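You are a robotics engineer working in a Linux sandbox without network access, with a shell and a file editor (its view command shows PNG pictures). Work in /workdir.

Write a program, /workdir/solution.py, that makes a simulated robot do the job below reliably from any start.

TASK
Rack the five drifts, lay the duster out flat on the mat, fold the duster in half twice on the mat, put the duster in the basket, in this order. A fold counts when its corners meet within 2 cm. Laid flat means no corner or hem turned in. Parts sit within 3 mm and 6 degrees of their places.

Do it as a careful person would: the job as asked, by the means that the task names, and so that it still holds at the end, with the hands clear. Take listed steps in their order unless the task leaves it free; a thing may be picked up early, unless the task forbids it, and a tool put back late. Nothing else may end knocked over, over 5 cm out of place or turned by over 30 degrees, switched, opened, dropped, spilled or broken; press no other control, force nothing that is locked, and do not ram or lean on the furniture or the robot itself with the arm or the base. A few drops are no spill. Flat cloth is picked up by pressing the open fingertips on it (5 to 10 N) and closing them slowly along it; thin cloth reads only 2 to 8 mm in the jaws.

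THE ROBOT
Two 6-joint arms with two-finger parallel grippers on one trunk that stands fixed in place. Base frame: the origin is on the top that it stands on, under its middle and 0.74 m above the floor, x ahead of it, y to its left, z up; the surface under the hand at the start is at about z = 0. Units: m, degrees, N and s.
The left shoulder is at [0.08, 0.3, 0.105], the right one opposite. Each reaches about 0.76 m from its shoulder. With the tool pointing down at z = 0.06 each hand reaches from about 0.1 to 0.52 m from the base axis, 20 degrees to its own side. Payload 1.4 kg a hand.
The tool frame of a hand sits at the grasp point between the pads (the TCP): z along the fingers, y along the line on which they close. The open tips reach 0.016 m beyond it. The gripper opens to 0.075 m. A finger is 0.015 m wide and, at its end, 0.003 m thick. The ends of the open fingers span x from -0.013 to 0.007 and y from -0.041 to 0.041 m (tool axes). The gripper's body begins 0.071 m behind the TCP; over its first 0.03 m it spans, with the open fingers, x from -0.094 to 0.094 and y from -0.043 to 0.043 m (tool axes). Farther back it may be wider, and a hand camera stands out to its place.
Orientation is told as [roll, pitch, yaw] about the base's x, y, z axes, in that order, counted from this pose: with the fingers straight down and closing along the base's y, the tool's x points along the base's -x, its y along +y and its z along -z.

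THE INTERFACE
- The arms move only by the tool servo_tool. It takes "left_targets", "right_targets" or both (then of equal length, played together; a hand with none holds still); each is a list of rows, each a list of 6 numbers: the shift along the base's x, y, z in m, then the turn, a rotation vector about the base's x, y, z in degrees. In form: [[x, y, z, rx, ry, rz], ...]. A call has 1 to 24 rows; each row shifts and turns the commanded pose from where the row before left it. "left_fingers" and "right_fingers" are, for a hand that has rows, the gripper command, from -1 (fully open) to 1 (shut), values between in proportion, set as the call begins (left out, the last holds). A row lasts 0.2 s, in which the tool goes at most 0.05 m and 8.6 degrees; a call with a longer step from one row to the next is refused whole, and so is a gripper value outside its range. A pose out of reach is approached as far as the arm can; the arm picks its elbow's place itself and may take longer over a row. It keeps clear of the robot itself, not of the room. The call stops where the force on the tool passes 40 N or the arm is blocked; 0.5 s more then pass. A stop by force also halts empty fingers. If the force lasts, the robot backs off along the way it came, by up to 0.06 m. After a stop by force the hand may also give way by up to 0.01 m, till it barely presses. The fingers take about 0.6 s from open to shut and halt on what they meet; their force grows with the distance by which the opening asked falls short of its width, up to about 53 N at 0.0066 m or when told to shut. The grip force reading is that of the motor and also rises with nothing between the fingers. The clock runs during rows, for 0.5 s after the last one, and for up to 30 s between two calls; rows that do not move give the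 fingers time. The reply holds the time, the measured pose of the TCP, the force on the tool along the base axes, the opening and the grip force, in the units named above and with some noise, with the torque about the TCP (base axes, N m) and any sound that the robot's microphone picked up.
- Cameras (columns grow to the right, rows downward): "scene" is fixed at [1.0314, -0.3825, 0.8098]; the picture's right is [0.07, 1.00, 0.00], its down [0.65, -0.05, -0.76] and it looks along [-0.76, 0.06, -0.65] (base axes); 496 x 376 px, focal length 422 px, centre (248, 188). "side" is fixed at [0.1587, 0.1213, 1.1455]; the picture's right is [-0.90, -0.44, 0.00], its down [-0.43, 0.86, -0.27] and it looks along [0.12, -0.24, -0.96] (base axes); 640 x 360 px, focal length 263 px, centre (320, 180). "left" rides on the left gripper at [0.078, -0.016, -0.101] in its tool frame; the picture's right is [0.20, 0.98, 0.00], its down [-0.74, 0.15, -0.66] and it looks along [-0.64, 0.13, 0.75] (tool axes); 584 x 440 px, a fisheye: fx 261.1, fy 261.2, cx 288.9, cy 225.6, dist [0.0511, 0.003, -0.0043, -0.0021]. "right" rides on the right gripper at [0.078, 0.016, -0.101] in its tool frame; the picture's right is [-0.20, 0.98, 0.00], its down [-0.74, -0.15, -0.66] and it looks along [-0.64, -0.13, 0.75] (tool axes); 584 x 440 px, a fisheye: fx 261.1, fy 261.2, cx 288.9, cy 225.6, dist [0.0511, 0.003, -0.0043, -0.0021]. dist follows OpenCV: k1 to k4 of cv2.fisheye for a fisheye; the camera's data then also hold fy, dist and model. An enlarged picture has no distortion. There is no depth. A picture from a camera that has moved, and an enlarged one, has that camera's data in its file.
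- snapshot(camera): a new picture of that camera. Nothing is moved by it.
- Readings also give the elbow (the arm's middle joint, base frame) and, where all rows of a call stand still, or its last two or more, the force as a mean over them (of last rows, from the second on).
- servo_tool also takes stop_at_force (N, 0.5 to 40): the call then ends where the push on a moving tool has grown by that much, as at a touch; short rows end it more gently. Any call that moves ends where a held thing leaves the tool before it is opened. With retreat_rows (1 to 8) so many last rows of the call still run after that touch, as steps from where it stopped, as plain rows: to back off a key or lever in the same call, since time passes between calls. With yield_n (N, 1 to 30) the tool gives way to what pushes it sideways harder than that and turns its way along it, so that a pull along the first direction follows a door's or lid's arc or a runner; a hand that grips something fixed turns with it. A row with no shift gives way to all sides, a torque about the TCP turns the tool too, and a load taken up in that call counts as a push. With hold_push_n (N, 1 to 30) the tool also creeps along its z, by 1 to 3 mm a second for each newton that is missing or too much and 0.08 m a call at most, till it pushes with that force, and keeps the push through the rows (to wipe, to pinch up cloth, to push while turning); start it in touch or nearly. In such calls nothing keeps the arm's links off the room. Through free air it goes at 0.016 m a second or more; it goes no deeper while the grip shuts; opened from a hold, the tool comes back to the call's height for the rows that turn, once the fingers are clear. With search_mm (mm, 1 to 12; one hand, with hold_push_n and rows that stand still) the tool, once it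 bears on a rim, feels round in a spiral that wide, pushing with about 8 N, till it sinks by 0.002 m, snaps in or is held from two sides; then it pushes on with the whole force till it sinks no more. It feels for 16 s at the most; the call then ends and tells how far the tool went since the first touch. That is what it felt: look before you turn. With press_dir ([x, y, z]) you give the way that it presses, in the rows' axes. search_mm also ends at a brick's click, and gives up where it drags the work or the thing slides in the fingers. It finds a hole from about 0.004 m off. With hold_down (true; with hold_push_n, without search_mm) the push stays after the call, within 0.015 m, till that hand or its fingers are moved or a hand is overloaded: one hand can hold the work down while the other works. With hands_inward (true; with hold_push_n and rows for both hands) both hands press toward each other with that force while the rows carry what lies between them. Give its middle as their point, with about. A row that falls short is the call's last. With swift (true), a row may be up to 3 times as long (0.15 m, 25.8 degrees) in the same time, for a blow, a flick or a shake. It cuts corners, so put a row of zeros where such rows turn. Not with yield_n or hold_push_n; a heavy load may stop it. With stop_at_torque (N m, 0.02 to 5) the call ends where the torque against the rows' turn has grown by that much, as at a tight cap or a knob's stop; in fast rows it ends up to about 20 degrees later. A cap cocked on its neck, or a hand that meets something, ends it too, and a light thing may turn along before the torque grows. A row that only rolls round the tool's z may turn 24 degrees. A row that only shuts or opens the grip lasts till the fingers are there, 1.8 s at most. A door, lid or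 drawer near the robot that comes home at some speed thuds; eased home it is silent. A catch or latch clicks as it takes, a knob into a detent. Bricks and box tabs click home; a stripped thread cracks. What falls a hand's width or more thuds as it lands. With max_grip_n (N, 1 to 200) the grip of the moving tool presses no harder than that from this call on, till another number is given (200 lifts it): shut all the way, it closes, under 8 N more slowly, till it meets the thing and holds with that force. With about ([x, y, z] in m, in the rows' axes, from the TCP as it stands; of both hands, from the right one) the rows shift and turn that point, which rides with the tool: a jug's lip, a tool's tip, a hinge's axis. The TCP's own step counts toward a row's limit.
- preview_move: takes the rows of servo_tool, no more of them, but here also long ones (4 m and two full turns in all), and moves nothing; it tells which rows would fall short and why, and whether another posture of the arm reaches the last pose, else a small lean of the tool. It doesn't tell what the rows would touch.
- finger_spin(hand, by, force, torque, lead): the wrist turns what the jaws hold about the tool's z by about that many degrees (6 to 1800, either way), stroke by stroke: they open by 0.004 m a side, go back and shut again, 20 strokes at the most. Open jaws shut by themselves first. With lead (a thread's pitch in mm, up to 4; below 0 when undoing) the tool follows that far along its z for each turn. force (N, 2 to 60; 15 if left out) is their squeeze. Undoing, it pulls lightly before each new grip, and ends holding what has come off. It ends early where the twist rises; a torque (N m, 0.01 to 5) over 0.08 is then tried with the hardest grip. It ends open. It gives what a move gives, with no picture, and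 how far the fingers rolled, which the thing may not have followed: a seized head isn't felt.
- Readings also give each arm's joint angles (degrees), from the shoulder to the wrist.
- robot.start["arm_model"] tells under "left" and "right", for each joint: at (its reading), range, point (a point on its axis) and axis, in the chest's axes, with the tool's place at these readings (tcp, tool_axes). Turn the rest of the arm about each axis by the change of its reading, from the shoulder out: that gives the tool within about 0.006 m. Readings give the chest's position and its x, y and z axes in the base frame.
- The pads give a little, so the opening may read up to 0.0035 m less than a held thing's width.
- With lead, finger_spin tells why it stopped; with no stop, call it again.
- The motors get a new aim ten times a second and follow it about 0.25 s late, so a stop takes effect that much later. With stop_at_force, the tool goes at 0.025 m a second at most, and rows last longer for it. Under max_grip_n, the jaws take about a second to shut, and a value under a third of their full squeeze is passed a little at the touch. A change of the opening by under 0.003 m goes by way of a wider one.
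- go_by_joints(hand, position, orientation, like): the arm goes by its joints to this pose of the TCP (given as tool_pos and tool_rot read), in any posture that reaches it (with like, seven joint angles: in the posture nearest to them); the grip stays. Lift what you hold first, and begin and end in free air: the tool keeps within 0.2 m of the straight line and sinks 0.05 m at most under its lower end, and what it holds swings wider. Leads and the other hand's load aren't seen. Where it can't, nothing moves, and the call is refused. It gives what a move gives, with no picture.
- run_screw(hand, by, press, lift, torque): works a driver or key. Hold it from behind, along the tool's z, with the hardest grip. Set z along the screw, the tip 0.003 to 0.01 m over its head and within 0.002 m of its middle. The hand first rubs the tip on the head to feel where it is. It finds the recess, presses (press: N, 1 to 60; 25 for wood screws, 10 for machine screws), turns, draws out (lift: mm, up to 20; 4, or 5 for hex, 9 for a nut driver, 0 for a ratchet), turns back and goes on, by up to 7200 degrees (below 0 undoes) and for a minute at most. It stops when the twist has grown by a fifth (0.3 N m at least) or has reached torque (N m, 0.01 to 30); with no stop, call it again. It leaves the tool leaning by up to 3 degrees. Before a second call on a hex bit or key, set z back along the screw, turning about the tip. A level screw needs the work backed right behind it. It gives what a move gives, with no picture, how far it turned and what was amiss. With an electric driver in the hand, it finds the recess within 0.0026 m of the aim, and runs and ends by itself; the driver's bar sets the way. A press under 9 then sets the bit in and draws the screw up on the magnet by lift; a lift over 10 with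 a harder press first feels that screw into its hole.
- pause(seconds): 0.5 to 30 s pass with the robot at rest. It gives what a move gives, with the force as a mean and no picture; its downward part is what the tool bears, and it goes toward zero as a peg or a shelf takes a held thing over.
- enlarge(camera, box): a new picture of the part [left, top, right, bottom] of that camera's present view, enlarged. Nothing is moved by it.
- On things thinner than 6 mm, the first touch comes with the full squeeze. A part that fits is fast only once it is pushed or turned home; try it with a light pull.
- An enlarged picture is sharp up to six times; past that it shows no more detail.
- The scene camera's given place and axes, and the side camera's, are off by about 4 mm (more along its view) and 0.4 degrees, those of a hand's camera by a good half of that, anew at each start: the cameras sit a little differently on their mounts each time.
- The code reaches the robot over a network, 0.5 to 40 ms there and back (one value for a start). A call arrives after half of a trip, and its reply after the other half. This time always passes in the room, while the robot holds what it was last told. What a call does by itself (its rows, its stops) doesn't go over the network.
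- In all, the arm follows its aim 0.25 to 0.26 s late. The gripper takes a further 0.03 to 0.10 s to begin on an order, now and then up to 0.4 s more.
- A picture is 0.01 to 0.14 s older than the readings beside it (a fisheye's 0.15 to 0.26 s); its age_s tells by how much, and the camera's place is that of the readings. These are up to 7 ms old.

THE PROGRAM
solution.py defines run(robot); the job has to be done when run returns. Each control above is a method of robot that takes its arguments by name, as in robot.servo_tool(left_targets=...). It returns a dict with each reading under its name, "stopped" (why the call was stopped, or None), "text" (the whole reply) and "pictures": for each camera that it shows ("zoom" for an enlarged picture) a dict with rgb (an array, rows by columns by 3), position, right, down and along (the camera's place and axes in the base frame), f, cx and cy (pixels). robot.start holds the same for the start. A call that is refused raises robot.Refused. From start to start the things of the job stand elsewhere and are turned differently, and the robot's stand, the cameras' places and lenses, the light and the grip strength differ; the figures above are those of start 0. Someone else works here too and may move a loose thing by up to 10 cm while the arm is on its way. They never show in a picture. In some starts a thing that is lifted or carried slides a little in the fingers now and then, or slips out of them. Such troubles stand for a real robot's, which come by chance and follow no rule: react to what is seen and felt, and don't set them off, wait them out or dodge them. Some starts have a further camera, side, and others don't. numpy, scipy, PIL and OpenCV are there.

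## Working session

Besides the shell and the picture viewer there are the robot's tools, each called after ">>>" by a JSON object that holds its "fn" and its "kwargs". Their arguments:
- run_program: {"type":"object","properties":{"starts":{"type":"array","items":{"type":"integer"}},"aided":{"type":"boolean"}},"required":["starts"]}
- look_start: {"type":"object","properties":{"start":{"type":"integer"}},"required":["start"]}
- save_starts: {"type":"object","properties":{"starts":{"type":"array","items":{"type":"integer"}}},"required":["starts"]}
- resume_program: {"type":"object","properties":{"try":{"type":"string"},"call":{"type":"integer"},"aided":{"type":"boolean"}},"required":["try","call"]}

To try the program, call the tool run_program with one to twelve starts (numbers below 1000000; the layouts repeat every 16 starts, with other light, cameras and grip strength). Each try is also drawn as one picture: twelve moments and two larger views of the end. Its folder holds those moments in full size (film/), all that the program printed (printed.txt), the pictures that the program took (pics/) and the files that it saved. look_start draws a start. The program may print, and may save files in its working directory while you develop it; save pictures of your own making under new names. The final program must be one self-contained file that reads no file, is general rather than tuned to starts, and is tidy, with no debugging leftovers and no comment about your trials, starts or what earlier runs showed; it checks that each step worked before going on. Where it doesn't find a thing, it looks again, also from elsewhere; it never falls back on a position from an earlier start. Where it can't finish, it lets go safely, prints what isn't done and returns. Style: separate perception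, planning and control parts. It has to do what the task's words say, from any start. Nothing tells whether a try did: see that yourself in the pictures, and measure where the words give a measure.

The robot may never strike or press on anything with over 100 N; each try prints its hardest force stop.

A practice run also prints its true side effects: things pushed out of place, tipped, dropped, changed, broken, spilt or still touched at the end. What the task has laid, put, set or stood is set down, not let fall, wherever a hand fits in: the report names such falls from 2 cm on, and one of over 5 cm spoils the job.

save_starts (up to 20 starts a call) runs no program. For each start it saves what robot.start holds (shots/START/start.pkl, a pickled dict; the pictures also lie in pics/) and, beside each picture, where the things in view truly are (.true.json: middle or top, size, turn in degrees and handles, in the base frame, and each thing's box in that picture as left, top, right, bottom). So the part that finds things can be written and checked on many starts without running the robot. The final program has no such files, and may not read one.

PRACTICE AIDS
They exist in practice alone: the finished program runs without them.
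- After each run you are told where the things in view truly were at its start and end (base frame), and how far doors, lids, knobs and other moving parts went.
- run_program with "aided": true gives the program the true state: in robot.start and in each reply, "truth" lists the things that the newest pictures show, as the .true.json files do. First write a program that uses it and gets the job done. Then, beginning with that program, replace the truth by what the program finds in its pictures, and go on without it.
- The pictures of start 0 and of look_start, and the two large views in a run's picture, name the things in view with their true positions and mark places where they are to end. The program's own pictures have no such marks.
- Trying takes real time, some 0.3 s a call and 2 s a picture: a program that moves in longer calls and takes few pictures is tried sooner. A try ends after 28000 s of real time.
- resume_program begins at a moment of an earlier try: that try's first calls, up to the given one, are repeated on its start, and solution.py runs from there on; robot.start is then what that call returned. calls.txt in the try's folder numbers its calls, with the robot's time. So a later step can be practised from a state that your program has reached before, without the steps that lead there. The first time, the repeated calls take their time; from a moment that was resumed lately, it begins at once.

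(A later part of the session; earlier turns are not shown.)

```bash
cd /workdir && cat src/45_duster.py src/70_control.py
```

```text
# ======================================================================================
# Perception: the duster
# ======================================================================================

DUSTER_SIDE = 0.31
CHECK = DUSTER_SIDE / 4
CLOTH_LEVEL = MAT_TOP + 0.002
OUTLINE_EXCESS = 0.002
TIP_RADIUS = 0.035
NECK_WIDTH = 0.06


def is_duster(rgb):
    return (yellowness(rgb) > 0.27) & (greenness(rgb) < 0.02)


def duster_mask(views, places, z, witnesses=1):
    """Where at level z enough views show the duster, and none shows the mat or the table."""
    seen = bare = 0
    for view in views:
        rgb, shown = view.look_up(at_height(places, z))
        seen, bare = seen + (shown & is_duster(rgb)), bare + (shown & ~is_duster(rgb) & (rgb[..., 0] < 150))
    return (seen >= witnesses) & (bare == 0)


def red_lines(views, chart):
    """How strongly each cell of the chart shows a line of the duster's check; the sharper a view, the more it counts."""
    points, total, weights = at_height(chart.places(), CLOTH_LEVEL + 0.002), 0.0, 1e-6
    for view in views:
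        rgb, shown = view.look_up(points)
        cloth = 1.0 * ndimage.binary_erosion(shown & is_duster(rgb), iterations=2)
        fine, broad = (ndimage.gaussian_filter(cloth * greenness(rgb), blur) / (ndimage.gaussian_filter(cloth, blur) + 1e-6)
                       for blur in np.array([0.001, 0.005]) / chart.cell)
        weight = cloth * np.abs(np.linalg.det(np.stack(np.gradient(view.project(points), axis=(0, 1)), axis=-1)))
        total, weights = total + weight * (broad - fine), weights + weight
    return total / weights


class Tip(NamedTuple):
    """A point where the outline sticks out. Cloth covers a quarter of a disc round a right-angled one."""
    point: np.ndarray
    inward: np.ndarray
    cover: float = 0.5
    rim_index: int = 0

    def deeper(self, depth):
        return self._replace(point=self.point + depth * self.inward)


class Crossing(NamedTuple):
    """Where two lines of the check cross, and the ways in which they run."""
    point: np.ndarray
    ways: np.ndarray

    @property
    def corner(self):
        """The corner that lies one square of the check farther on."""
        return Tip(self.point + CHECK * self.ways.sum(axis=0), -unit(self.ways.sum(axis=0)), 0.25)


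class Outline:
    """The duster as seen from above."""

    def __init__(self, chart, mask, views):
        self.chart, self.mask, self.views = chart, mask, views
        self.cells = chart.places()[mask]
        self.middle = self.cells.mean(axis=0)
        self.area = len(self.cells) * (chart.cell / DUSTER_SIDE) ** 2
        pixels = max(cv2.findContours(mask.astype(np.uint8), cv2.RETR_EXTERNAL, cv2.CHAIN_APPROX_NONE)[0], key=len)[:, 0]
        self.rim = chart.place(pixels)
        disc = length(Chart.around(np.zeros(2), TIP_RADIUS, chart.cell).places()) < TIP_RADIUS
        cover = read_at(mean_over(mask, disc), pixels) + np.linspace(0, 1e-5, len(pixels))
        sharpest = (cover == ndimage.minimum_filter1d(cover, int(0.07 / chart.cell), mode="wrap")) & (cover < 0.46)
        self.tips = [Tip(self.rim[i], self.inward_at(self.rim[i]), cover[i], i) for i in np.flatnonzero(sharpest)]

    def inward_at(self, point):
        return unit(self.cells[length(self.cells - point) < 1.3 * TIP_RADIUS].mean(axis=0) - point)

    def rim_between(self, first, second):
        """The shorter stretch of the rim from one tip to another."""
        steps = int(wrap(second.rim_index - first.rim_index, len(self.rim)))
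        return self.rim.take(first.rim_index + np.sign(steps) * np.arange(abs(steps) + 1), axis=0, mode="wrap")

    def bend_between(self, first, second):
        """How far the rim strays from the straight line between two tips."""
        return np.abs((self.rim_between(first, second) - first.point) @ across(unit(second.point - first.point))).max()

    def corners(self):
        """Where lines fitted to four sides of the rim meet: near right, far right, far left, near left."""
        centre, size, yaw = cv2.minAreaRect((1000 * self.rim).astype(np.float32))
        normals = heading(wrap(yaw, 90) + np.array([180, 270, 0, 90]))
        reach = self.rim @ normals.T
        side = (reach - np.percentile(reach, 90, axis=0)).argmax(axis=1)
        lines = []
        for index, normal in enumerate(normals):
            along, out = self.rim[side == index] @ across(normal), reach[side == index, index]
            slope, level = least_squares(lambda x: x[0] * along + x[1] - out, [0.0, np.median(out)], loss="soft_l1", f_scale=0.001).x
            lines.append([*(normal - slope * across(normal)), -level])
        crossings = np.cross(lines, np.roll(lines, -1, axis=0))
        return crossings[:, :2] / crossings[:, 2:]

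    def sides(self):
        """The width and the length of the smallest rectangle round the outline."""
        return np.sort(cv2.minAreaRect((1000 * self.rim).astype(np.float32))[1]) / 1000

    def tip_towards(self, outward):
        index = np.argmax(self.rim @ heading(outward))
        return min(self.tips, key=lambda tip: abs(wrap(tip.rim_index - index, len(self.rim))))

    def nearest_inside(self, point, depth):
        """The place nearest to a point among those that lie this deep within the outline."""
        depths = ndimage.distance_transform_edt(self.mask)[self.mask] * self.chart.cell
        return self.cells[np.argmin(length(self.cells - point) + 10 * np.maximum(depth - depths, 0.0))]

    def yaw(self):
        """How far the check is turned."""
        lines = red_lines(self.views, Chart.around(self.middle, 0.13, 0.001))
        slope = ndimage.gaussian_filter(lines, 1.5, order=(1, 0)) + 1j * ndimage.gaussian_filter(lines, 1.5, order=(0, 1))
        return np.angle(np.sum(slope ** 4 / (np.abs(slope) ** 2 + 1e-12)), deg=True) / 4

    def crossing_near(self, place, yaw):
        """The crossing of the check that lies nearest to a place, with its lines about along and across `yaw`; or None."""
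        chart, window = Chart.around(place, 0.09, 0.001), Chart.around(np.zeros(2), 0.04, 0.001).places()
        lines = np.minimum(red_lines(self.views, chart), 0.05)
        ways = heading(yaw + np.array([[0.0], [90.0]]) + np.arange(-24, 25))
        scores = np.array([[mean_over(lines, np.exp(-(window @ across(way) / 0.001) ** 2) * (length(window) < 0.04))
                            for way in fan] for fan in ways])
        near = np.abs(Frame(place, yaw).to_local(chart.places())).max(axis=-1) < CHECK / 2
        strength = near * np.sqrt(scores.max(axis=1).clip(0.0).prod(axis=0))
        row, col = np.unravel_index(strength.argmax(), strength.shape)
        if strength.max() < 0.01:
            return None
        return Crossing(chart.place([col, row]), np.array([fan[score[:, row, col].argmax()] for fan, score in zip(ways, scores)]))

    def corner_crossing(self, corner, outward):
        """The upper layer's last crossing before a corner of the outline that points to this bearing; or None."""
        return self.crossing_near(corner - 1.9 * CHECK * heading(outward), outward - 45)

    def extent(self, start, way):
        """How far the outline goes on from a place within it."""
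        cells = Frame(start, bearing(way)).to_local(self.cells)
        return np.sum((cells[:, 0] > 0) * np.maximum(1 - np.abs(cells[:, 1]) / 0.015, 0.0)) * self.chart.cell ** 2 / 0.015

    def margins(self, crossing):
        """How far lower layers stick out at the two hems that meet in the corner beyond this crossing."""
        return np.array([self.extent(crossing.point + CHECK / 2 * other, way) - CHECK - OUTLINE_EXCESS
                         for way, other in (crossing.ways, crossing.ways[::-1])]).clip(0.0)

    def neck(self, outward):
        """Where the corner that points to this bearing is just narrow enough to lie between the open jaws."""
        corner = Frame(self.rim[np.argmax(self.rim @ heading(outward))], outward)
        cells = corner.to_local(self.cells[length(self.cells - corner.centre) < 0.075])
        for depth in np.arange(0.038, 0.012, -0.002):
            row = cells[np.abs(cells[:, 0] + depth) < 0.002, 1]
            if len(row) and np.ptp(row) < NECK_WIDTH:
                break
        return Frame(corner.to_base([-depth, (row.min(initial=0) + row.max(initial=0)) / 2]), outward)


def cloth_chart(mat):
    return Chart(mat.frame.centre - [0.27, 0.36], mat.frame.centre + [0.27, 0.62], 0.0015)


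def find_duster(views, mat, rack):
    """The duster's outline in these views, or None."""
    chart = cloth_chart(mat)
    places = chart.places()
    mask = duster_mask(views, places, CLOTH_LEVEL)
    for z in (0.012, 0.02):
        mask |= duster_mask(views, places, z, witnesses=3)
    mask &= (rack.beyond(places) > 0.012) & (places[..., 0] < mat.table_rim)
    mask = ndimage.binary_opening(ndimage.binary_fill_holes(ndimage.binary_closing(mask, iterations=2)))
    labels, count = ndimage.label(mask)
    sizes = np.bincount(labels[mask], minlength=1)
    return Outline(chart, labels == sizes.argmax(), views) if sizes.max() * chart.cell ** 2 > 0.004 else None


def has_moved(before, after, mat):
    """Whether the duster has left one place for another between two views of a fixed camera."""
    places = at_height(cloth_chart(mat).places()[::2, ::2], CLOTH_LEVEL)
    (then, shown_then), (now, shown_now) = before.look_up(places), after.look_up(places)
    change = (shown_then & shown_now) * (1 * is_duster(now) - is_duster(then))
    return all(ndimage.binary_erosion(change == sign).sum() > 25 for sign in (-1, 1))


def cloth_left_at(neck, views):
    """Whether the views show cloth on the mat where this neck was."""
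    places = neck.to_base(Chart(np.array([-0.015, -0.025]), np.array([0.01, 0.025]), 0.0015).places())
    return duster_mask(views, places, CLOTH_LEVEL).mean() > 0.3


def is_spread(outline):
    """Whether the outline is a full square with sharp corners and straight hems."""
    corners = [tip for tip in outline.tips if tip.cover < 0.33]
    if len(corners) != 4:
        return False
    points = np.array([tip.point for tip in corners])
    return (length(points - np.roll(points, 1, axis=0)).min() > 0.285 and length(points[:2] - points[2:]).min() > 0.405
            and max(map(outline.bend_between, corners, corners[1:] + corners[:1])) < 0.015)


def open_corners(outline):
    """For both ends of a halved duster: the upper corner, and how far beyond it the lower one is seen to lie; or None."""
    yaw = outline.yaw()
    right, left = (outline.crossing_near(outline.middle + CHECK * heading(yaw + 2 * side), yaw + side - 45) for side in (-45, 45))
    if not (right and left and 0.42 < outline.area < 0.62):
        return None
    (right_side, right_hem), (left_hem, left_side) = outline.margins(right), outline.margins(left)
    aside = (left_side - right_side) * heading(yaw + 90)
    return [(right.corner, right_hem * heading(yaw) + aside), (left.corner, left_hem * heading(yaw) + aside)]


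def is_quartered(outline):
    return outline.sides()[1] < 0.19 and outline.area > 0.19


# ======================================================================================
# Control
# ======================================================================================

FAST, SLOW, CREEP = 0.2, 0.1, 0.03
TRAVEL_HEIGHT = 0.1
MOST_SHORTFALL = 0.02
JOINT_LAG = np.array([0.35, 1.15, 1.15, 1.1, 0.8, 0.8])


class Arm:
    """One arm: what it reads, where it truly is, and how far each joint's command leads its reading."""

    def __init__(self, hand, reply):
        self.hand = hand
        self.error = ArmError(hand)
        self.lag = JOINT_LAG.copy()
        self.lead = np.zeros(6)
        self.free = True
        self.take_readings(reply)

    def take_readings(self, reply):
        axes = Rotation.from_euler("xyz", reply[f"{self.hand}_tool_rot"], degrees=True).as_matrix() @ FINGERS_DOWN
        self.read = Pose(np.array(reply[f"{self.hand}_tool_pos"]), axes)
        self.angles = joint_angles(self.hand, self.read)
        self.opening = reply[f"{self.hand}_grip_width"]

    @property
    def pose(self):
        return self.read.changed(self.error.of_tool(self.read))

    def angles_for(self, pose):
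        """What the joints read when the tool truly is at this pose."""
        read = pose
        for _ in range(3):
            read = pose.changed(-self.error.of_tool(read))
        return np.clip(joint_angles(self.hand, within_reach(self.hand, read, 3.0)), JOINT_LOW + 2, JOINT_HIGH - 3)

    def commands_for(self, course):
        """The joint commands, from the present one on, that lead the joints along a course in spite of friction."""
        lead, commands = np.clip(self.lead, -self.lag, self.lag), [self.angles + self.lead]
        for angles, change in zip(course, np.diff(course, axis=0, prepend=[self.angles])):
            lead = np.clip(lead + 60 * change * np.abs(change), -self.lag, self.lag)
            commands.append(np.clip(angles + lead, JOINT_LOW, JOINT_HIGH - 1))
        return np.array(commands)

    def note_move(self, reply, command, free):
        """Takes in the reply to a move that ended at this command. Moves through free air show how great the lags are."""
        before, lead_before = self.angles, self.lead
        self.take_readings(reply)
        self.error.forget_play(np.abs(self.angles - before))
        lead = np.zeros(6) if reply["stopped"] else command - self.angles
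        if free and self.free:
            turned_back = (lead * lead_before < -0.2 * self.lag ** 2) & ((self.angles - before) * lead > 0.1 * self.lag)
            self.lag = np.clip(self.lag + 0.4 * turned_back * (np.abs(lead) - self.lag), 0.6 * JOINT_LAG, 1.4 * JOINT_LAG)
        self.lead, self.free = np.clip(lead, -self.lag, self.lag) if free else lead, free


class Rig:
    """The robot, moved in true poses and giving pictures that are tied to the table."""

    def __init__(self, robot):
        self.robot = robot
        self.arms = {hand: Arm(hand, robot.start) for hand in HANDS}
        self.fixed = {name: View(picture) for name, picture in robot.start["pictures"].items() if name not in HANDS}
        self.slab = None

    def pose(self, hand):
        return self.arms[hand].pose

    def poses(self):
        return {hand: self.pose(hand) for hand in HANDS}

    def opening(self, hand):
        return self.arms[hand].opening

    def servo(self, rows, opening, **options):
        """Sends each hand's rows; `opening` is None, one width for all of these hands or a width for each."""
        for hand in rows:
            options[f"{hand}_targets"] = np.asarray(rows[hand], float).tolist()
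            if opening is not None:
                width = opening[hand] if isinstance(opening, dict) else opening
                options[f"{hand}_fingers"] = float(np.clip(1 - 2 * width / JAW_SPAN, -1, 1))
        return self.robot.servo_tool(**options)

    def move(self, paths, speed=FAST, opening=None, free=True, onward=False, **options):
        """Takes each hand through its poses, to end in free air or in touch. Returns whether the move ran to its end.

        A move `onward` begins at its first pose, which the hand was told before and may not have reached.
        """
        courses = {hand: np.array([self.arms[hand].angles, *map(self.arms[hand].angles_for, path)][onward:])
                   for hand, path in paths.items()}
        courses, now = timed(courses, speed), {hand: arm.read for hand, arm in self.arms.items()}
        room = gap_between_arms({**now, **{hand: tool_pose(hand, course) for hand, course in courses.items()}}).min()
        if room < min(ARM_SPARE / 3, gap_between_arms(now) - 0.005):
            return False
        commands = in_short_rows({hand: self.arms[hand].commands_for(course) for hand, course in courses.items()})
        done, rows, shortfall = 0, len(next(iter(commands.values()))) - 1, 0.0
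        while done < rows:
            reply = self.servo({hand: rows_along(hand, angles[done:done + 25]) for hand, angles in commands.items()}, opening, **options)
            short = re.search(r"out of reach.*?row (\d+).*?short by ([\d.]+) m", reply["text"])
            done = done + int(short[1]) if short else min(done + 24, rows)
            for hand, angles in commands.items():
                self.arms[hand].note_move(reply, angles[done], free and not short)
            shortfall += max(float(short[2]), 0.003) if short else 0.0
            if reply["stopped"] or shortfall > MOST_SHORTFALL:
                return False
        return True

    def line(self, *stations, speed=SLOW, **options):
        """Takes the hands straight from station to station, each a pose for every hand that moves."""
        now = self.poses()
        paths = {hand: straight(hand, now[hand], *(station[hand] for station in stations), count=2 + 6 // len(stations))
                 for hand in stations[0]}
        return self.move(steered(paths, now), speed, **options)

    def travel(self, goals, opening=None):
        """Takes the hands to their goals, over all that lies on the table."""
        def raised(poses):
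            return {hand: within_reach(hand, pose.moved(max(TRAVEL_HEIGHT - pose.at(TIP)[2], 0.0) * UP))
                    for hand, pose in poses.items()}

        now = self.poses()
        above_now, above_goals = raised({hand: now[hand] for hand in goals}), raised(goals)
        return all(self.move({hand: straight(hand, now[hand], above_now[hand], count=3) + path
                              + straight(hand, above_goals[hand], goals[hand], count=3)
                              for hand, path in paths.items()}, opening=opening)
                   for paths in swings({**now, **above_now}, above_goals))

    def settle(self, goals, within=0.002, tries=3):
        """Corrects what is left between the hands, in free air, and their goals."""
        for _ in range(tries):
            off = {hand: [goal] for hand, goal in goals.items() if length(goal.at(TIP) - self.pose(hand).at(TIP)) > within}
            if not off:
                break
            self.move(off, CREEP)

    def hold(self, hands, rows=1, opening=None, **options):
        """Keeps the hands' commands as they are for some rows, as for the fingers to move."""
        reply = self.servo({hand: np.zeros((rows, 6)) for hand in hands}, opening, **options)
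        for hand in hands:
            self.arms[hand].take_readings(reply)

    def tie_to(self, slab):
        """Has all further pictures tied to this slab, or to none."""
        self.slab = slab
        for arm in self.arms.values():
            arm.error.loosen()

    def view(self, camera, picture):
        view = View(picture)
        view.hide(TRUNK_PARTS)
        for hand, arm in self.arms.items():
            view.hide(arm_parts(hand, arm.read if hand == camera else arm.pose, arm.opening, hand != camera))
        if camera in HANDS:
            self.arms[camera].error.learn(view, self.arms[camera].read, self.slab)
        elif self.slab:
            tie(view, self.slab, view.position, np.zeros(6), np.diag(np.repeat([0.008, 1.1], 3) ** 2))
        return view

    def look(self, camera):
        return self.view(camera, self.robot.snapshot(camera=camera)["pictures"][camera])

    def look_closer(self, camera, point, radius):
        """An enlarged view of what lies within `radius` of a point."""
        whole = self.look(camera) if camera in HANDS else self.fixed[camera]
        size = np.array(whole.clear.shape[::-1])
        pixels = whole.project(point + at_height(radius * heading(np.arange(0, 360, 30)), 0.0))
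        half = min((np.ptp(pixels, axis=0) / size).max(), 1.0) * size / 2
        middle = np.clip((pixels.min(axis=0) + pixels.max(axis=0)) / 2, half, size - half)
        box = np.append(middle - half, middle + half).round().astype(int).tolist()
        return self.view(camera, self.robot.enlarge(camera=camera, box=box)["pictures"]["zoom"])


def rows_along(hand, angles):
    return tool_pose(hand, angles[:-1]).step_to(tool_pose(hand, angles[1:]))


def in_short_rows(commands):
    """Each hand's joint commands, with more put in wherever a row would be too long for the robot."""
    rows = np.array([rows_along(hand, angles) for hand, angles in commands.items()])
    pieces = 1 + np.maximum(length(rows[..., :3]) / 0.049, length(rows[..., 3:]) / 8.4).max(axis=0).astype(int)
    return {hand: np.vstack([angles[:1], *(np.linspace(a, b, n + 1)[1:] for a, b, n in zip(angles, angles[1:], pieces))])
            for hand, angles in commands.items()}
```

```bash
cd /workdir && cat src/60_paths.py src/90_run.py; cat exp/devlib.py exp/r0.py exp/g0.py exp/k0.py exp/m0.py exp/n1.py exp/n2.py; cat mk show
```

```text
# ======================================================================================
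# Planning: paths
# ======================================================================================

JOINT_SPARE = 7.0
BODY_SPARE, ARM_SPARE, AXIS_SPARE = 0.032, 0.038, 0.07
SWING_POSES = 12


def hardship(hand, poses):
    """Zero for poses that the arm takes with room to spare; grows with what is missing."""
    return (np.maximum(JOINT_SPARE - joint_room(hand, poses), 0.0)
            + 400 * np.maximum(BODY_SPARE - gap_to_body(hand, poses), 0.0)
            + 200 * np.maximum(AXIS_SPARE - length(poses.at(WRIST_IN_TOOL)[..., :2] - FOOT[hand]), 0.0))


def crowding(poses):
    """Zero where the two arms, at these poses, have room between them; grows with what is missing."""
    return 400 * np.maximum(ARM_SPARE - gap_between_arms(poses), 0.0)


def shifted(poses, shift):
    return {hand: pose.moved(shift) for hand, pose in poses.items()}


def holding_pose(hand, tip, axes):
    """The pose that puts the fingertips at `tip`, as near to the given axes as the arm can take it."""
    lean, towards, twist = box_points(range(0, 90, 6), range(0, 360, 30), range(-90, 91, 15)).T
    options = Pose.placing(TIP, tip, leaning(lean, towards + arm_bearing(hand, tip)) @ turn(column(twist) * UP) @ axes)
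    return options.item(np.argmin(30 * hardship(hand, options) + lean + 1.2 * np.abs(twist)))


def within_reach(hand, pose, spare=JOINT_SPARE - 1):
    """The pose with the fingers leant away from the shoulder, no more than the arm needs to get there."""
    options = Pose.placing(TIP, pose.at(TIP), leaning(np.arange(100.0), arm_bearing(hand, pose.position)) @ pose.axes)
    return options.item(np.argmax(np.minimum(joint_room(hand, options), spare) - 0.02 * np.arange(100)))


def stooping(hand, pose, angle):
    """The pose with the whole arm turned down about its shoulder."""
    return tool_pose(hand, joint_angles(hand, pose) + angle * np.eye(6)[1])


def straight(hand, *poses, count=8):
    """Poses along the straight lines from the first pose through the others."""
    return [within_reach(hand, start.changed(share * start.step_to(end)))
            for start, end in zip(poses, poses[1:]) for share in np.arange(1, count + 1) / count]


def steered(paths, resting):
    """The paths with the tools turned about their fingertips, smoothly and no more than is needed for room.

    A hand without a path stays at its pose in `resting`.
    """
    stacks = {hand: Pose.stacked(path) for hand, path in paths.items()}
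    count = len(next(iter(paths.values())))

    def turned(x):
        return {hand: Pose.placing(TIP, stack.at(TIP), turn(turns) @ stack.axes)
                for (hand, stack), turns in zip(stacks.items(), x.reshape(count, -1, 3).swapaxes(0, 1))}

    def misfit(x):
        poses, turns = {**resting, **turned(x)}, x.reshape(count, -1)
        lacks = np.stack([crowding(poses), *(hardship(hand, poses[hand]) for hand in paths)], axis=1)
        return np.hstack([15 * lacks, 0.5 * turns, 2 * np.diff(turns, axis=0, prepend=0)]).ravel()

    x = np.zeros(3 * count * len(paths))
    if misfit(x).max() > 10:
        links = np.kron(np.eye(count) + np.eye(count, k=-1), np.ones((1 + 7 * len(paths), 3 * len(paths))))
        x = least_squares(misfit, x, jac_sparsity=links, x_scale=20.0, ftol=1e-3, max_nfev=25).x
    return {hand: [stack.item(i) for i in range(count)] for hand, stack in turned(x).items()}


def swing(hand, start, end, other):
    """Poses along a curve of the joints from start to end that keeps clear of the body and the other arm.

    `other` is the pose of the other hand. The fingertips stay as high as at the lower end.
    """
    first, last = joint_angles(hand, start), joint_angles(hand, end)
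    floor = min(start.at(TIP)[2], end.at(TIP)[2]) - 0.005
    share = column(np.linspace(0, 1, SWING_POSES + 1)[1:-1])
    bows = np.random.default_rng(0).normal(size=(200, 1, 6)) * np.linspace(0, 50, 200)[:, None, None]
    for tried in (bows[:1], bows):
        courses = first + share * (last - first) + 4 * share * (1 - share) * tried
        poses = tool_pose(hand, np.clip(courses, JOINT_LOW + JOINT_SPARE, JOINT_HIGH - JOINT_SPARE))
        room = np.min([gap_to_body(hand, poses) - BODY_SPARE, poses.at(TIP)[..., 2] - floor,
                       gap_between_arms({hand: poses, OTHER[hand]: other}) - ARM_SPARE], axis=0)
        missing = np.maximum(-room, 0.0).sum(axis=1)
        if missing[0] < 0.005:
            break
    best = np.argmin(3000 * missing + length(tried[:, 0]))
    return [poses.item((best, i)) for i in range(len(share))] + [end]


def swings(starts, goals):
    """Moves, each a path for one hand or both, that take the hands from `starts` to `goals` without meeting."""
    plans = []
    for order in itertools.permutations(goals):
        poses, paths, room = dict(starts), {}, ARM_SPARE
        for hand in order:
            paths[hand] = swing(hand, starts[hand], goals[hand], poses[OTHER[hand]])
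            room = min(room, gap_between_arms({**poses, hand: Pose.stacked(paths[hand])}).min())
            poses[hand] = goals[hand]
        if len(paths) == 1 or gap_between_arms({hand: Pose.stacked(paths[hand]) for hand in HANDS}).min() > ARM_SPARE:
            return [paths]
        plans.append((room, [{hand: paths[hand]} for hand in order]))
    return max(plans, key=lambda plan: plan[0])[1]


def timed(courses, speed):
    """For each hand's course of joint angles, the angles after each row of a move that starts and ends gently."""
    def resampled(course, shares):
        return np.stack([np.interp(shares, np.linspace(0, 1, len(course)), joint) for joint in course.T], axis=1)

    shares = np.linspace(0, 1, 200)
    times = []
    for hand, course in courses.items():
        angles = resampled(course, shares)
        steps = tool_pose(hand, angles[:-1]).step_to(tool_pose(hand, angles[1:]))
        times += [length(steps[:, :3]) / speed, length(steps[:, 3:]) / 40.0, np.abs(np.diff(angles, axis=0)).max(axis=1) / 60.0]
    clock = np.append(0.0, np.cumsum(np.max(times, axis=0) + 1e-6))
    for count in itertools.count(2):
        pace = np.minimum(np.minimum(np.arange(1, count + 1) / 2, np.arange(count, 0, -1) ** 1.5 / 8), 1.0)
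        if 0.2 * pace.sum() >= clock[-1]:
            moments = np.interp(np.cumsum(pace) / pace.sum() * clock[-1], clock, shares)
            return {hand: resampled(course, moments) for hand, course in courses.items()}


# ======================================================================================
# The job as a whole
# ======================================================================================


def run(robot):
    rig, steps, undone = Rig(robot), [], ["racking the drifts", "folding the duster and putting it in the basket"]
    try:
        rack = search_for(rig, Rack, FOOT[RIGHT] + [0.18, -0.3], 0.24, (-88, -40, -65))
        steps.append(Racking(rig, rack))
        steps[-1].run()
        undone.pop(0)
        steps.append(Dusting(rig, search_for(rig, Mat, FOOT[RIGHT] + [0.16, 0.05], 0.35, (-47, 0, 30)), rack))
        steps[-1].run()
        print("Done: the drifts are racked and the folded duster lies in the basket.")
    except (GiveUp, Mishap, robot.Refused) as trouble:
        print(f"Not done: {' and '.join(undone)} ({trouble}).")
        for step in steps[-1:]:
            step.free_hands()


# ---------------- development only ----------------
import pickle, time, traceback
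real_run=run
np.set_printoptions(suppress=True,linewidth=200,precision=3)
_LOG=open('log.txt','w')
def log(*a): print(f'[{SPY.t:.0f}s #{SPY.n}]',*a,file=_LOG,flush=True)
class Spy:
    def __init__(s,robot):
        global SPY; SPY=s
        s.r=robot; s.Refused=robot.Refused; s.start=dict(robot.start); s.t=0; s.n=0; s.truth={}; s.last={}; s.t0=time.time()
        s.see(s.start)
        if 'left_tool_pos' not in s.start: s.start.update({k:v for k,v in s.pause(seconds=0.5).items() if k!='pictures'})
        s.start['pictures']=dict(s.start.get('pictures') or {}); s.start['pictures'].pop('zoom',None)
        if 'scene' not in s.start['pictures']:
            for c in ('scene','side'): s.start['pictures'].update(s.snapshot(camera=c)['pictures'])
    def see(s,r):
        s.t=r.get('time_s',s.t); s.last.update({k:v for k,v in r.items() if k!='pictures'})
        for t in r.get('truth') or []: s.truth[t['name']]=t
    def __getattr__(s,name):
        def f(**k):
            r=getattr(s.r,name)(**k); s.n+=1; s.see(r)
            if r.get('stopped'): log('  STOPPED:',r['stopped'])
            for l in r['text'].split('\n'):
                if not l.startswith(('left_','right_','time_s','chest','taken','left joints','right joints','stops so','stopped in')) and 'times;' not in l: log('  txt:',l[:200],*([r.get('left_joint angles'),r.get('right_joint angles')] if 'reach' in l else []))
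            return r
        return f
def pack(v):
    d=dict(v.__dict__); d['rgb']=cv2.imencode('.png',v.rgb.astype(np.uint8))[1]; d['clear']=cv2.imencode('.png',v.clear)[1]; return d
def keep(tag,views,**extra):
    with open('views.pkl','ab') as f: pickle.dump((tag,SPY.n,[pack(v) for v in views],dict(SPY.truth),extra),f)
def cloth_truth(tag=''):
    t=SPY.truth.get('duster')
    if t: log(tag,'TRUE',t['own_corners'],t['lies_open'],t['top_z']); return np.array(t['own_corners'])
def show(rig,h,tag=''):
    log(tag,h,rig.pose(h).at(TIP),'w',rig.opening(h),'F',SPY.last.get(h+'_wrist_force'),'g',SPY.last.get(h+'_grasp_force'))
def run(robot):
    try: main(Spy(robot))
    except Exception as e:
        log(traceback.format_exc()); print('CRASH',repr(e)[:200],[(f.name,f.lineno) for f in traceback.extract_tb(e.__traceback__)][-4:])
    print('real',round(time.time()-SPY.t0),'cpu',round(time.process_time()))
def true_drift(i,rack):
    t=SPY.truth.get(DRIFT_NAMES[i]+' bearing drift')
    if t and 'mat' in SPY.truth: return at_height(rack.frame.to_base(np.array(t['centre'][:2])-SPY.truth['mat']['top'][:2]+[0.005,0.335]),t['centre'][2]),t['tilt']
    return np.full(3,np.nan),None
mm=lambda v:(1000*np.asarray(v)).round(1).tolist()
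def after(cls,name):
    old=getattr(cls,name)
    def deco(f):
        def g(s,*a,**k):
            r=old(s,*a,**k); f(s,r,*a,**k); return r
        setattr(cls,name,g)
    return deco
_print=print
def print(*a,**k):
    if 'file' in k or str(a[0]).startswith(('real','CRASH','Not','Done')): _print(*a,**k)
    if 'file' not in k: log('SAY',*a)
@after(Racking,'survey')
def _(s,r): log('SURVEY',s.rack.filled*1,[(i,round(1000*float(np.nan_to_num(length(d.centre-true_drift(i,s.rack)[0])))),round(float(np.degrees(np.arccos(d.axis[2]))))) for i,d in s.drifts.items() if not s.rack.filled[i]])
@after(Racking,'between_fingers')
def _(s,r,d,doubt):
    P=s.rig.pose(RIGHT); t,tl=true_drift(d.index,s.rack); b=(r or d.in_tool(P)).in_base(P)
    log('  FING',d.index,'NONE' if r is None else '','chg',mm(b.foot-d.foot),'err',mm(b.centre-t),'tilt',tl,round(float(np.degrees(np.arccos(min(1,b.axis[2])))),1),'slant',round(slant(b.in_tool(P))),'head',mm(b.in_tool(P).head))
@after(Rig,'line')
def _(s,r,*a,**k):
    R=globals().get('RK')
    if R and R.held and k.get('speed')==CREEP: log('  DOWN',mm(R.held.in_base(s.pose(RIGHT)).foot-at_height(R.rack.socket(R.held.index),0)),SPY.last['right_wrist_force'])
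@after(Racking,'__init__')
def _(s,r,*a): globals()['RK']=s
def setup(robot):
    rig=Rig(robot)
    mat=find_slab(Mat,rig.look_closer('scene',np.array([0.22,-0.25,0]),0.35),Chart.around(np.array([0.22,-0.25]),0.35,0.005)); rig.tie_to(mat)
    rack=Rack(Frame(mat.frame.centre+[-0.005,-0.335],0.0))
    return Dusting(rig,mat,rack)
def racked(robot):
    rig=Rig(robot); rack=search_for(rig,Rack,np.array([0.24,-0.6]),0.24,(-88,-40,-65))
    try:
        if not globals().get('SKIP'): Racking(rig,rack).run()
    except GiveUp as e: print('Not racked',e)
    log('RACKED')
    return Dusting(rig,search_for(rig,Mat,np.array([0.22,-0.25]),0.35,(-47,0,30)),rack)
def corner_tips(o):
    """near-right, far-right, far-left, near-left"""
    return [max(o.tips,key=lambda t:t.point@d) for d in ([-1,-1],[1,-1],[1,1],[-1,1])]
def peek(D,tag='peek'): keep(tag,[D.rig.look_closer('scene',at_height(D.mat.frame.centre+[0.08,0],0.05),0.27)],mat=D.mat.frame.__dict__); cloth_truth(tag)
@after(Rig,"hold")
def _(s,r,hands,*a,**k):
    if 'hold_push_n' in k and k.get('opening') is None: log('  press',{h:(mm(s.pose(h).at(TIP)),SPY.last[h+'_wrist_force'][2],tilt(s,h)) for h in hands})
def tilt(rig,h): return round(float(np.degrees(rig.pose(h).axes[2,1])),1)
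def ex(s): return dict(mat=s.mat.frame.__dict__,rack=s.rack.frame.__dict__)
def spread():
    t=SPY.truth.get('duster')
    if not t: return ''
    c=np.array(t['own_corners']); return ' '.join(f'{i}{j}:{1000*length(c[i]-c[j]):.0f}' for i,j in itertools.combinations(range(4),2) if length(c[i]-c[j])<0.1)+f' open {t["lies_open"]}'
PHASE=['state']
def before(cls,name):
    old=getattr(cls,name)
    def deco(f):
        def g(s,*a,**k):
            f(s,*a,**k); return old(s,*a,**k)
        setattr(cls,name,g)
    return deco
for _n in ('flatten','fold','fold_again','stow'):
    @before(Dusting,_n)
    def _(s,*a,_n=_n): PHASE[0]='state' if _n=='flatten' else _n; log('PHASE',_n,spread())
@after(Dusting,'stow')
def _(s,r,*a): log('PHASE done',spread())
@after(Dusting,'glance')
def _(s,r,*a):
    cloth_truth('STATE'); keep(PHASE[0],s.views,**ex(s))
    if r: log('  area',round(r.area,2),mm(r.sides()),spread(),*([[(mm(t.point),round(float(t.cover),2)) for t in r.tips]] if PHASE[0]=='state' else []))
KIND=[None]
def noted(f):
    def g(*a):
        move=f(*a)
        if move: KIND[0]=move.kind; log('MOVED',move.kind,True,{h:(mm(g.spot),round(g.yaw),round(float(np.degrees(np.arccos(min(1,-g.pose.axes[2,2]))))),round(float(g.opening),3),round(g.cost)) for h,g in move.grips.items()})
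        return move
    return g
laying=noted(laying); drawing_out=noted(drawing_out)
@after(Dusting,'stroke')
def _(s,r,starts,ends,*a): log('STROKED',{h:(mm(starts[h]),mm(ends[h]-starts[h]),mm(s.rig.pose(h).at(TIP)[:2]-ends[h])) for h in ends})
@after(Dusting,'shut_on_cloth')
def _(s,r,hands): log('  shut',{h:(s.rig.opening(h),SPY.last[h+'_grasp_force']) for h in hands})
@before(Dusting,'shut_on_cloth')
def _(s,hands):
    log('  down',{h:(mm(s.rig.pose(h).at(TIP)),tilt(s.rig,h)) for h in hands})
    if PHASE[0]!='state':
        for h in hands: keep('tip',[s.rig.look_closer(h,s.rig.pose(h).at(TIP),0.06)],**ex(s))
@before(Dusting,'gather')
def _(s,neck,back): log('GATHER',mm(neck.centre))
@after(Rig,'move')
def _(s,r,*a,**k):
    if STROKING[0] and k.get('free') is False: log('  drag',r,{h:(mm(s.pose(h).at(TIP)),SPY.last[h+'_wrist_force'],s.arms[h].angles.round().tolist(),s.arms[h].lead.round().tolist()) for h in a[0]})
STROKING=[0]
before(Dusting,'stroke')(lambda *a:STROKING.insert(0,1)); after(Dusting,'stroke')(lambda *a:STROKING.insert(0,0))
_oc=open_corners
def open_corners(o):
    r=_oc(o); t=SPY.truth.get('duster')
    if r and t:
        c=np.array(t['own_corners'])
        for k,(corner,shift) in enumerate(r):
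            p=c[np.argsort(length(c[:,:2]-corner.point))[:2]]; p=p[p[:,2].argsort()]
            log('  OPEN',k,mm(shift),'true',mm(p[0]-p[1]),'upper err',mm(corner.point-p[1,:2]))
    return r
MOST_ATTEMPTS,MOST_MOVES=1,16
_carry=Dusting.carry
def carry(s,*st):
    for i,x in enumerate(st):
        _carry(s,x)
        if KIND[0] in('edge','hem') and i==0: keep('hang',[s.rig.look_closer('scene',at_height(flat_place(s.mat)+[-0.05,0.0],0.17),0.22)],**ex(s))
Dusting.carry=carry
def main(robot):
    D=racked(robot)
    try: D.fold(D.flatten()); print('Done')
    except (GiveUp,Mishap) as e: print('Not done',e)
def main(robot):
    D=setup(robot); D.fold(D.survey())
def main(robot):
    D=setup(robot); o=D.survey(); D.stroke(*drawing_back(o,D.mat,0.01))
    o=D.survey(); log('SPREAD',is_spread(o),D.mat.beyond(o.rim).max())
    D.fold(o)
#!/bin/bash
# ./mk eN  -> dev build ; ./mk -> final build
cd /workdir
if [ -z "$1" ]; then cat src/*.py > solution.py; else cat src/*.py exp/devlib.py $(for a in "$@"; do echo exp/$a.py; done) > solution.py; fi
python3 lint.py
#!/bin/bash
cd /workdir; r=$(ls runs | tail -1); echo $r; cut -c1-170 runs/$r/log.txt | grep -v -e "'name'" -e " press " -e " drag " -e " down " -e "SAY real"; python3 - <<F
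from dev import *
film('$r',cols=${1:-4},w=${2:-380})
F
```

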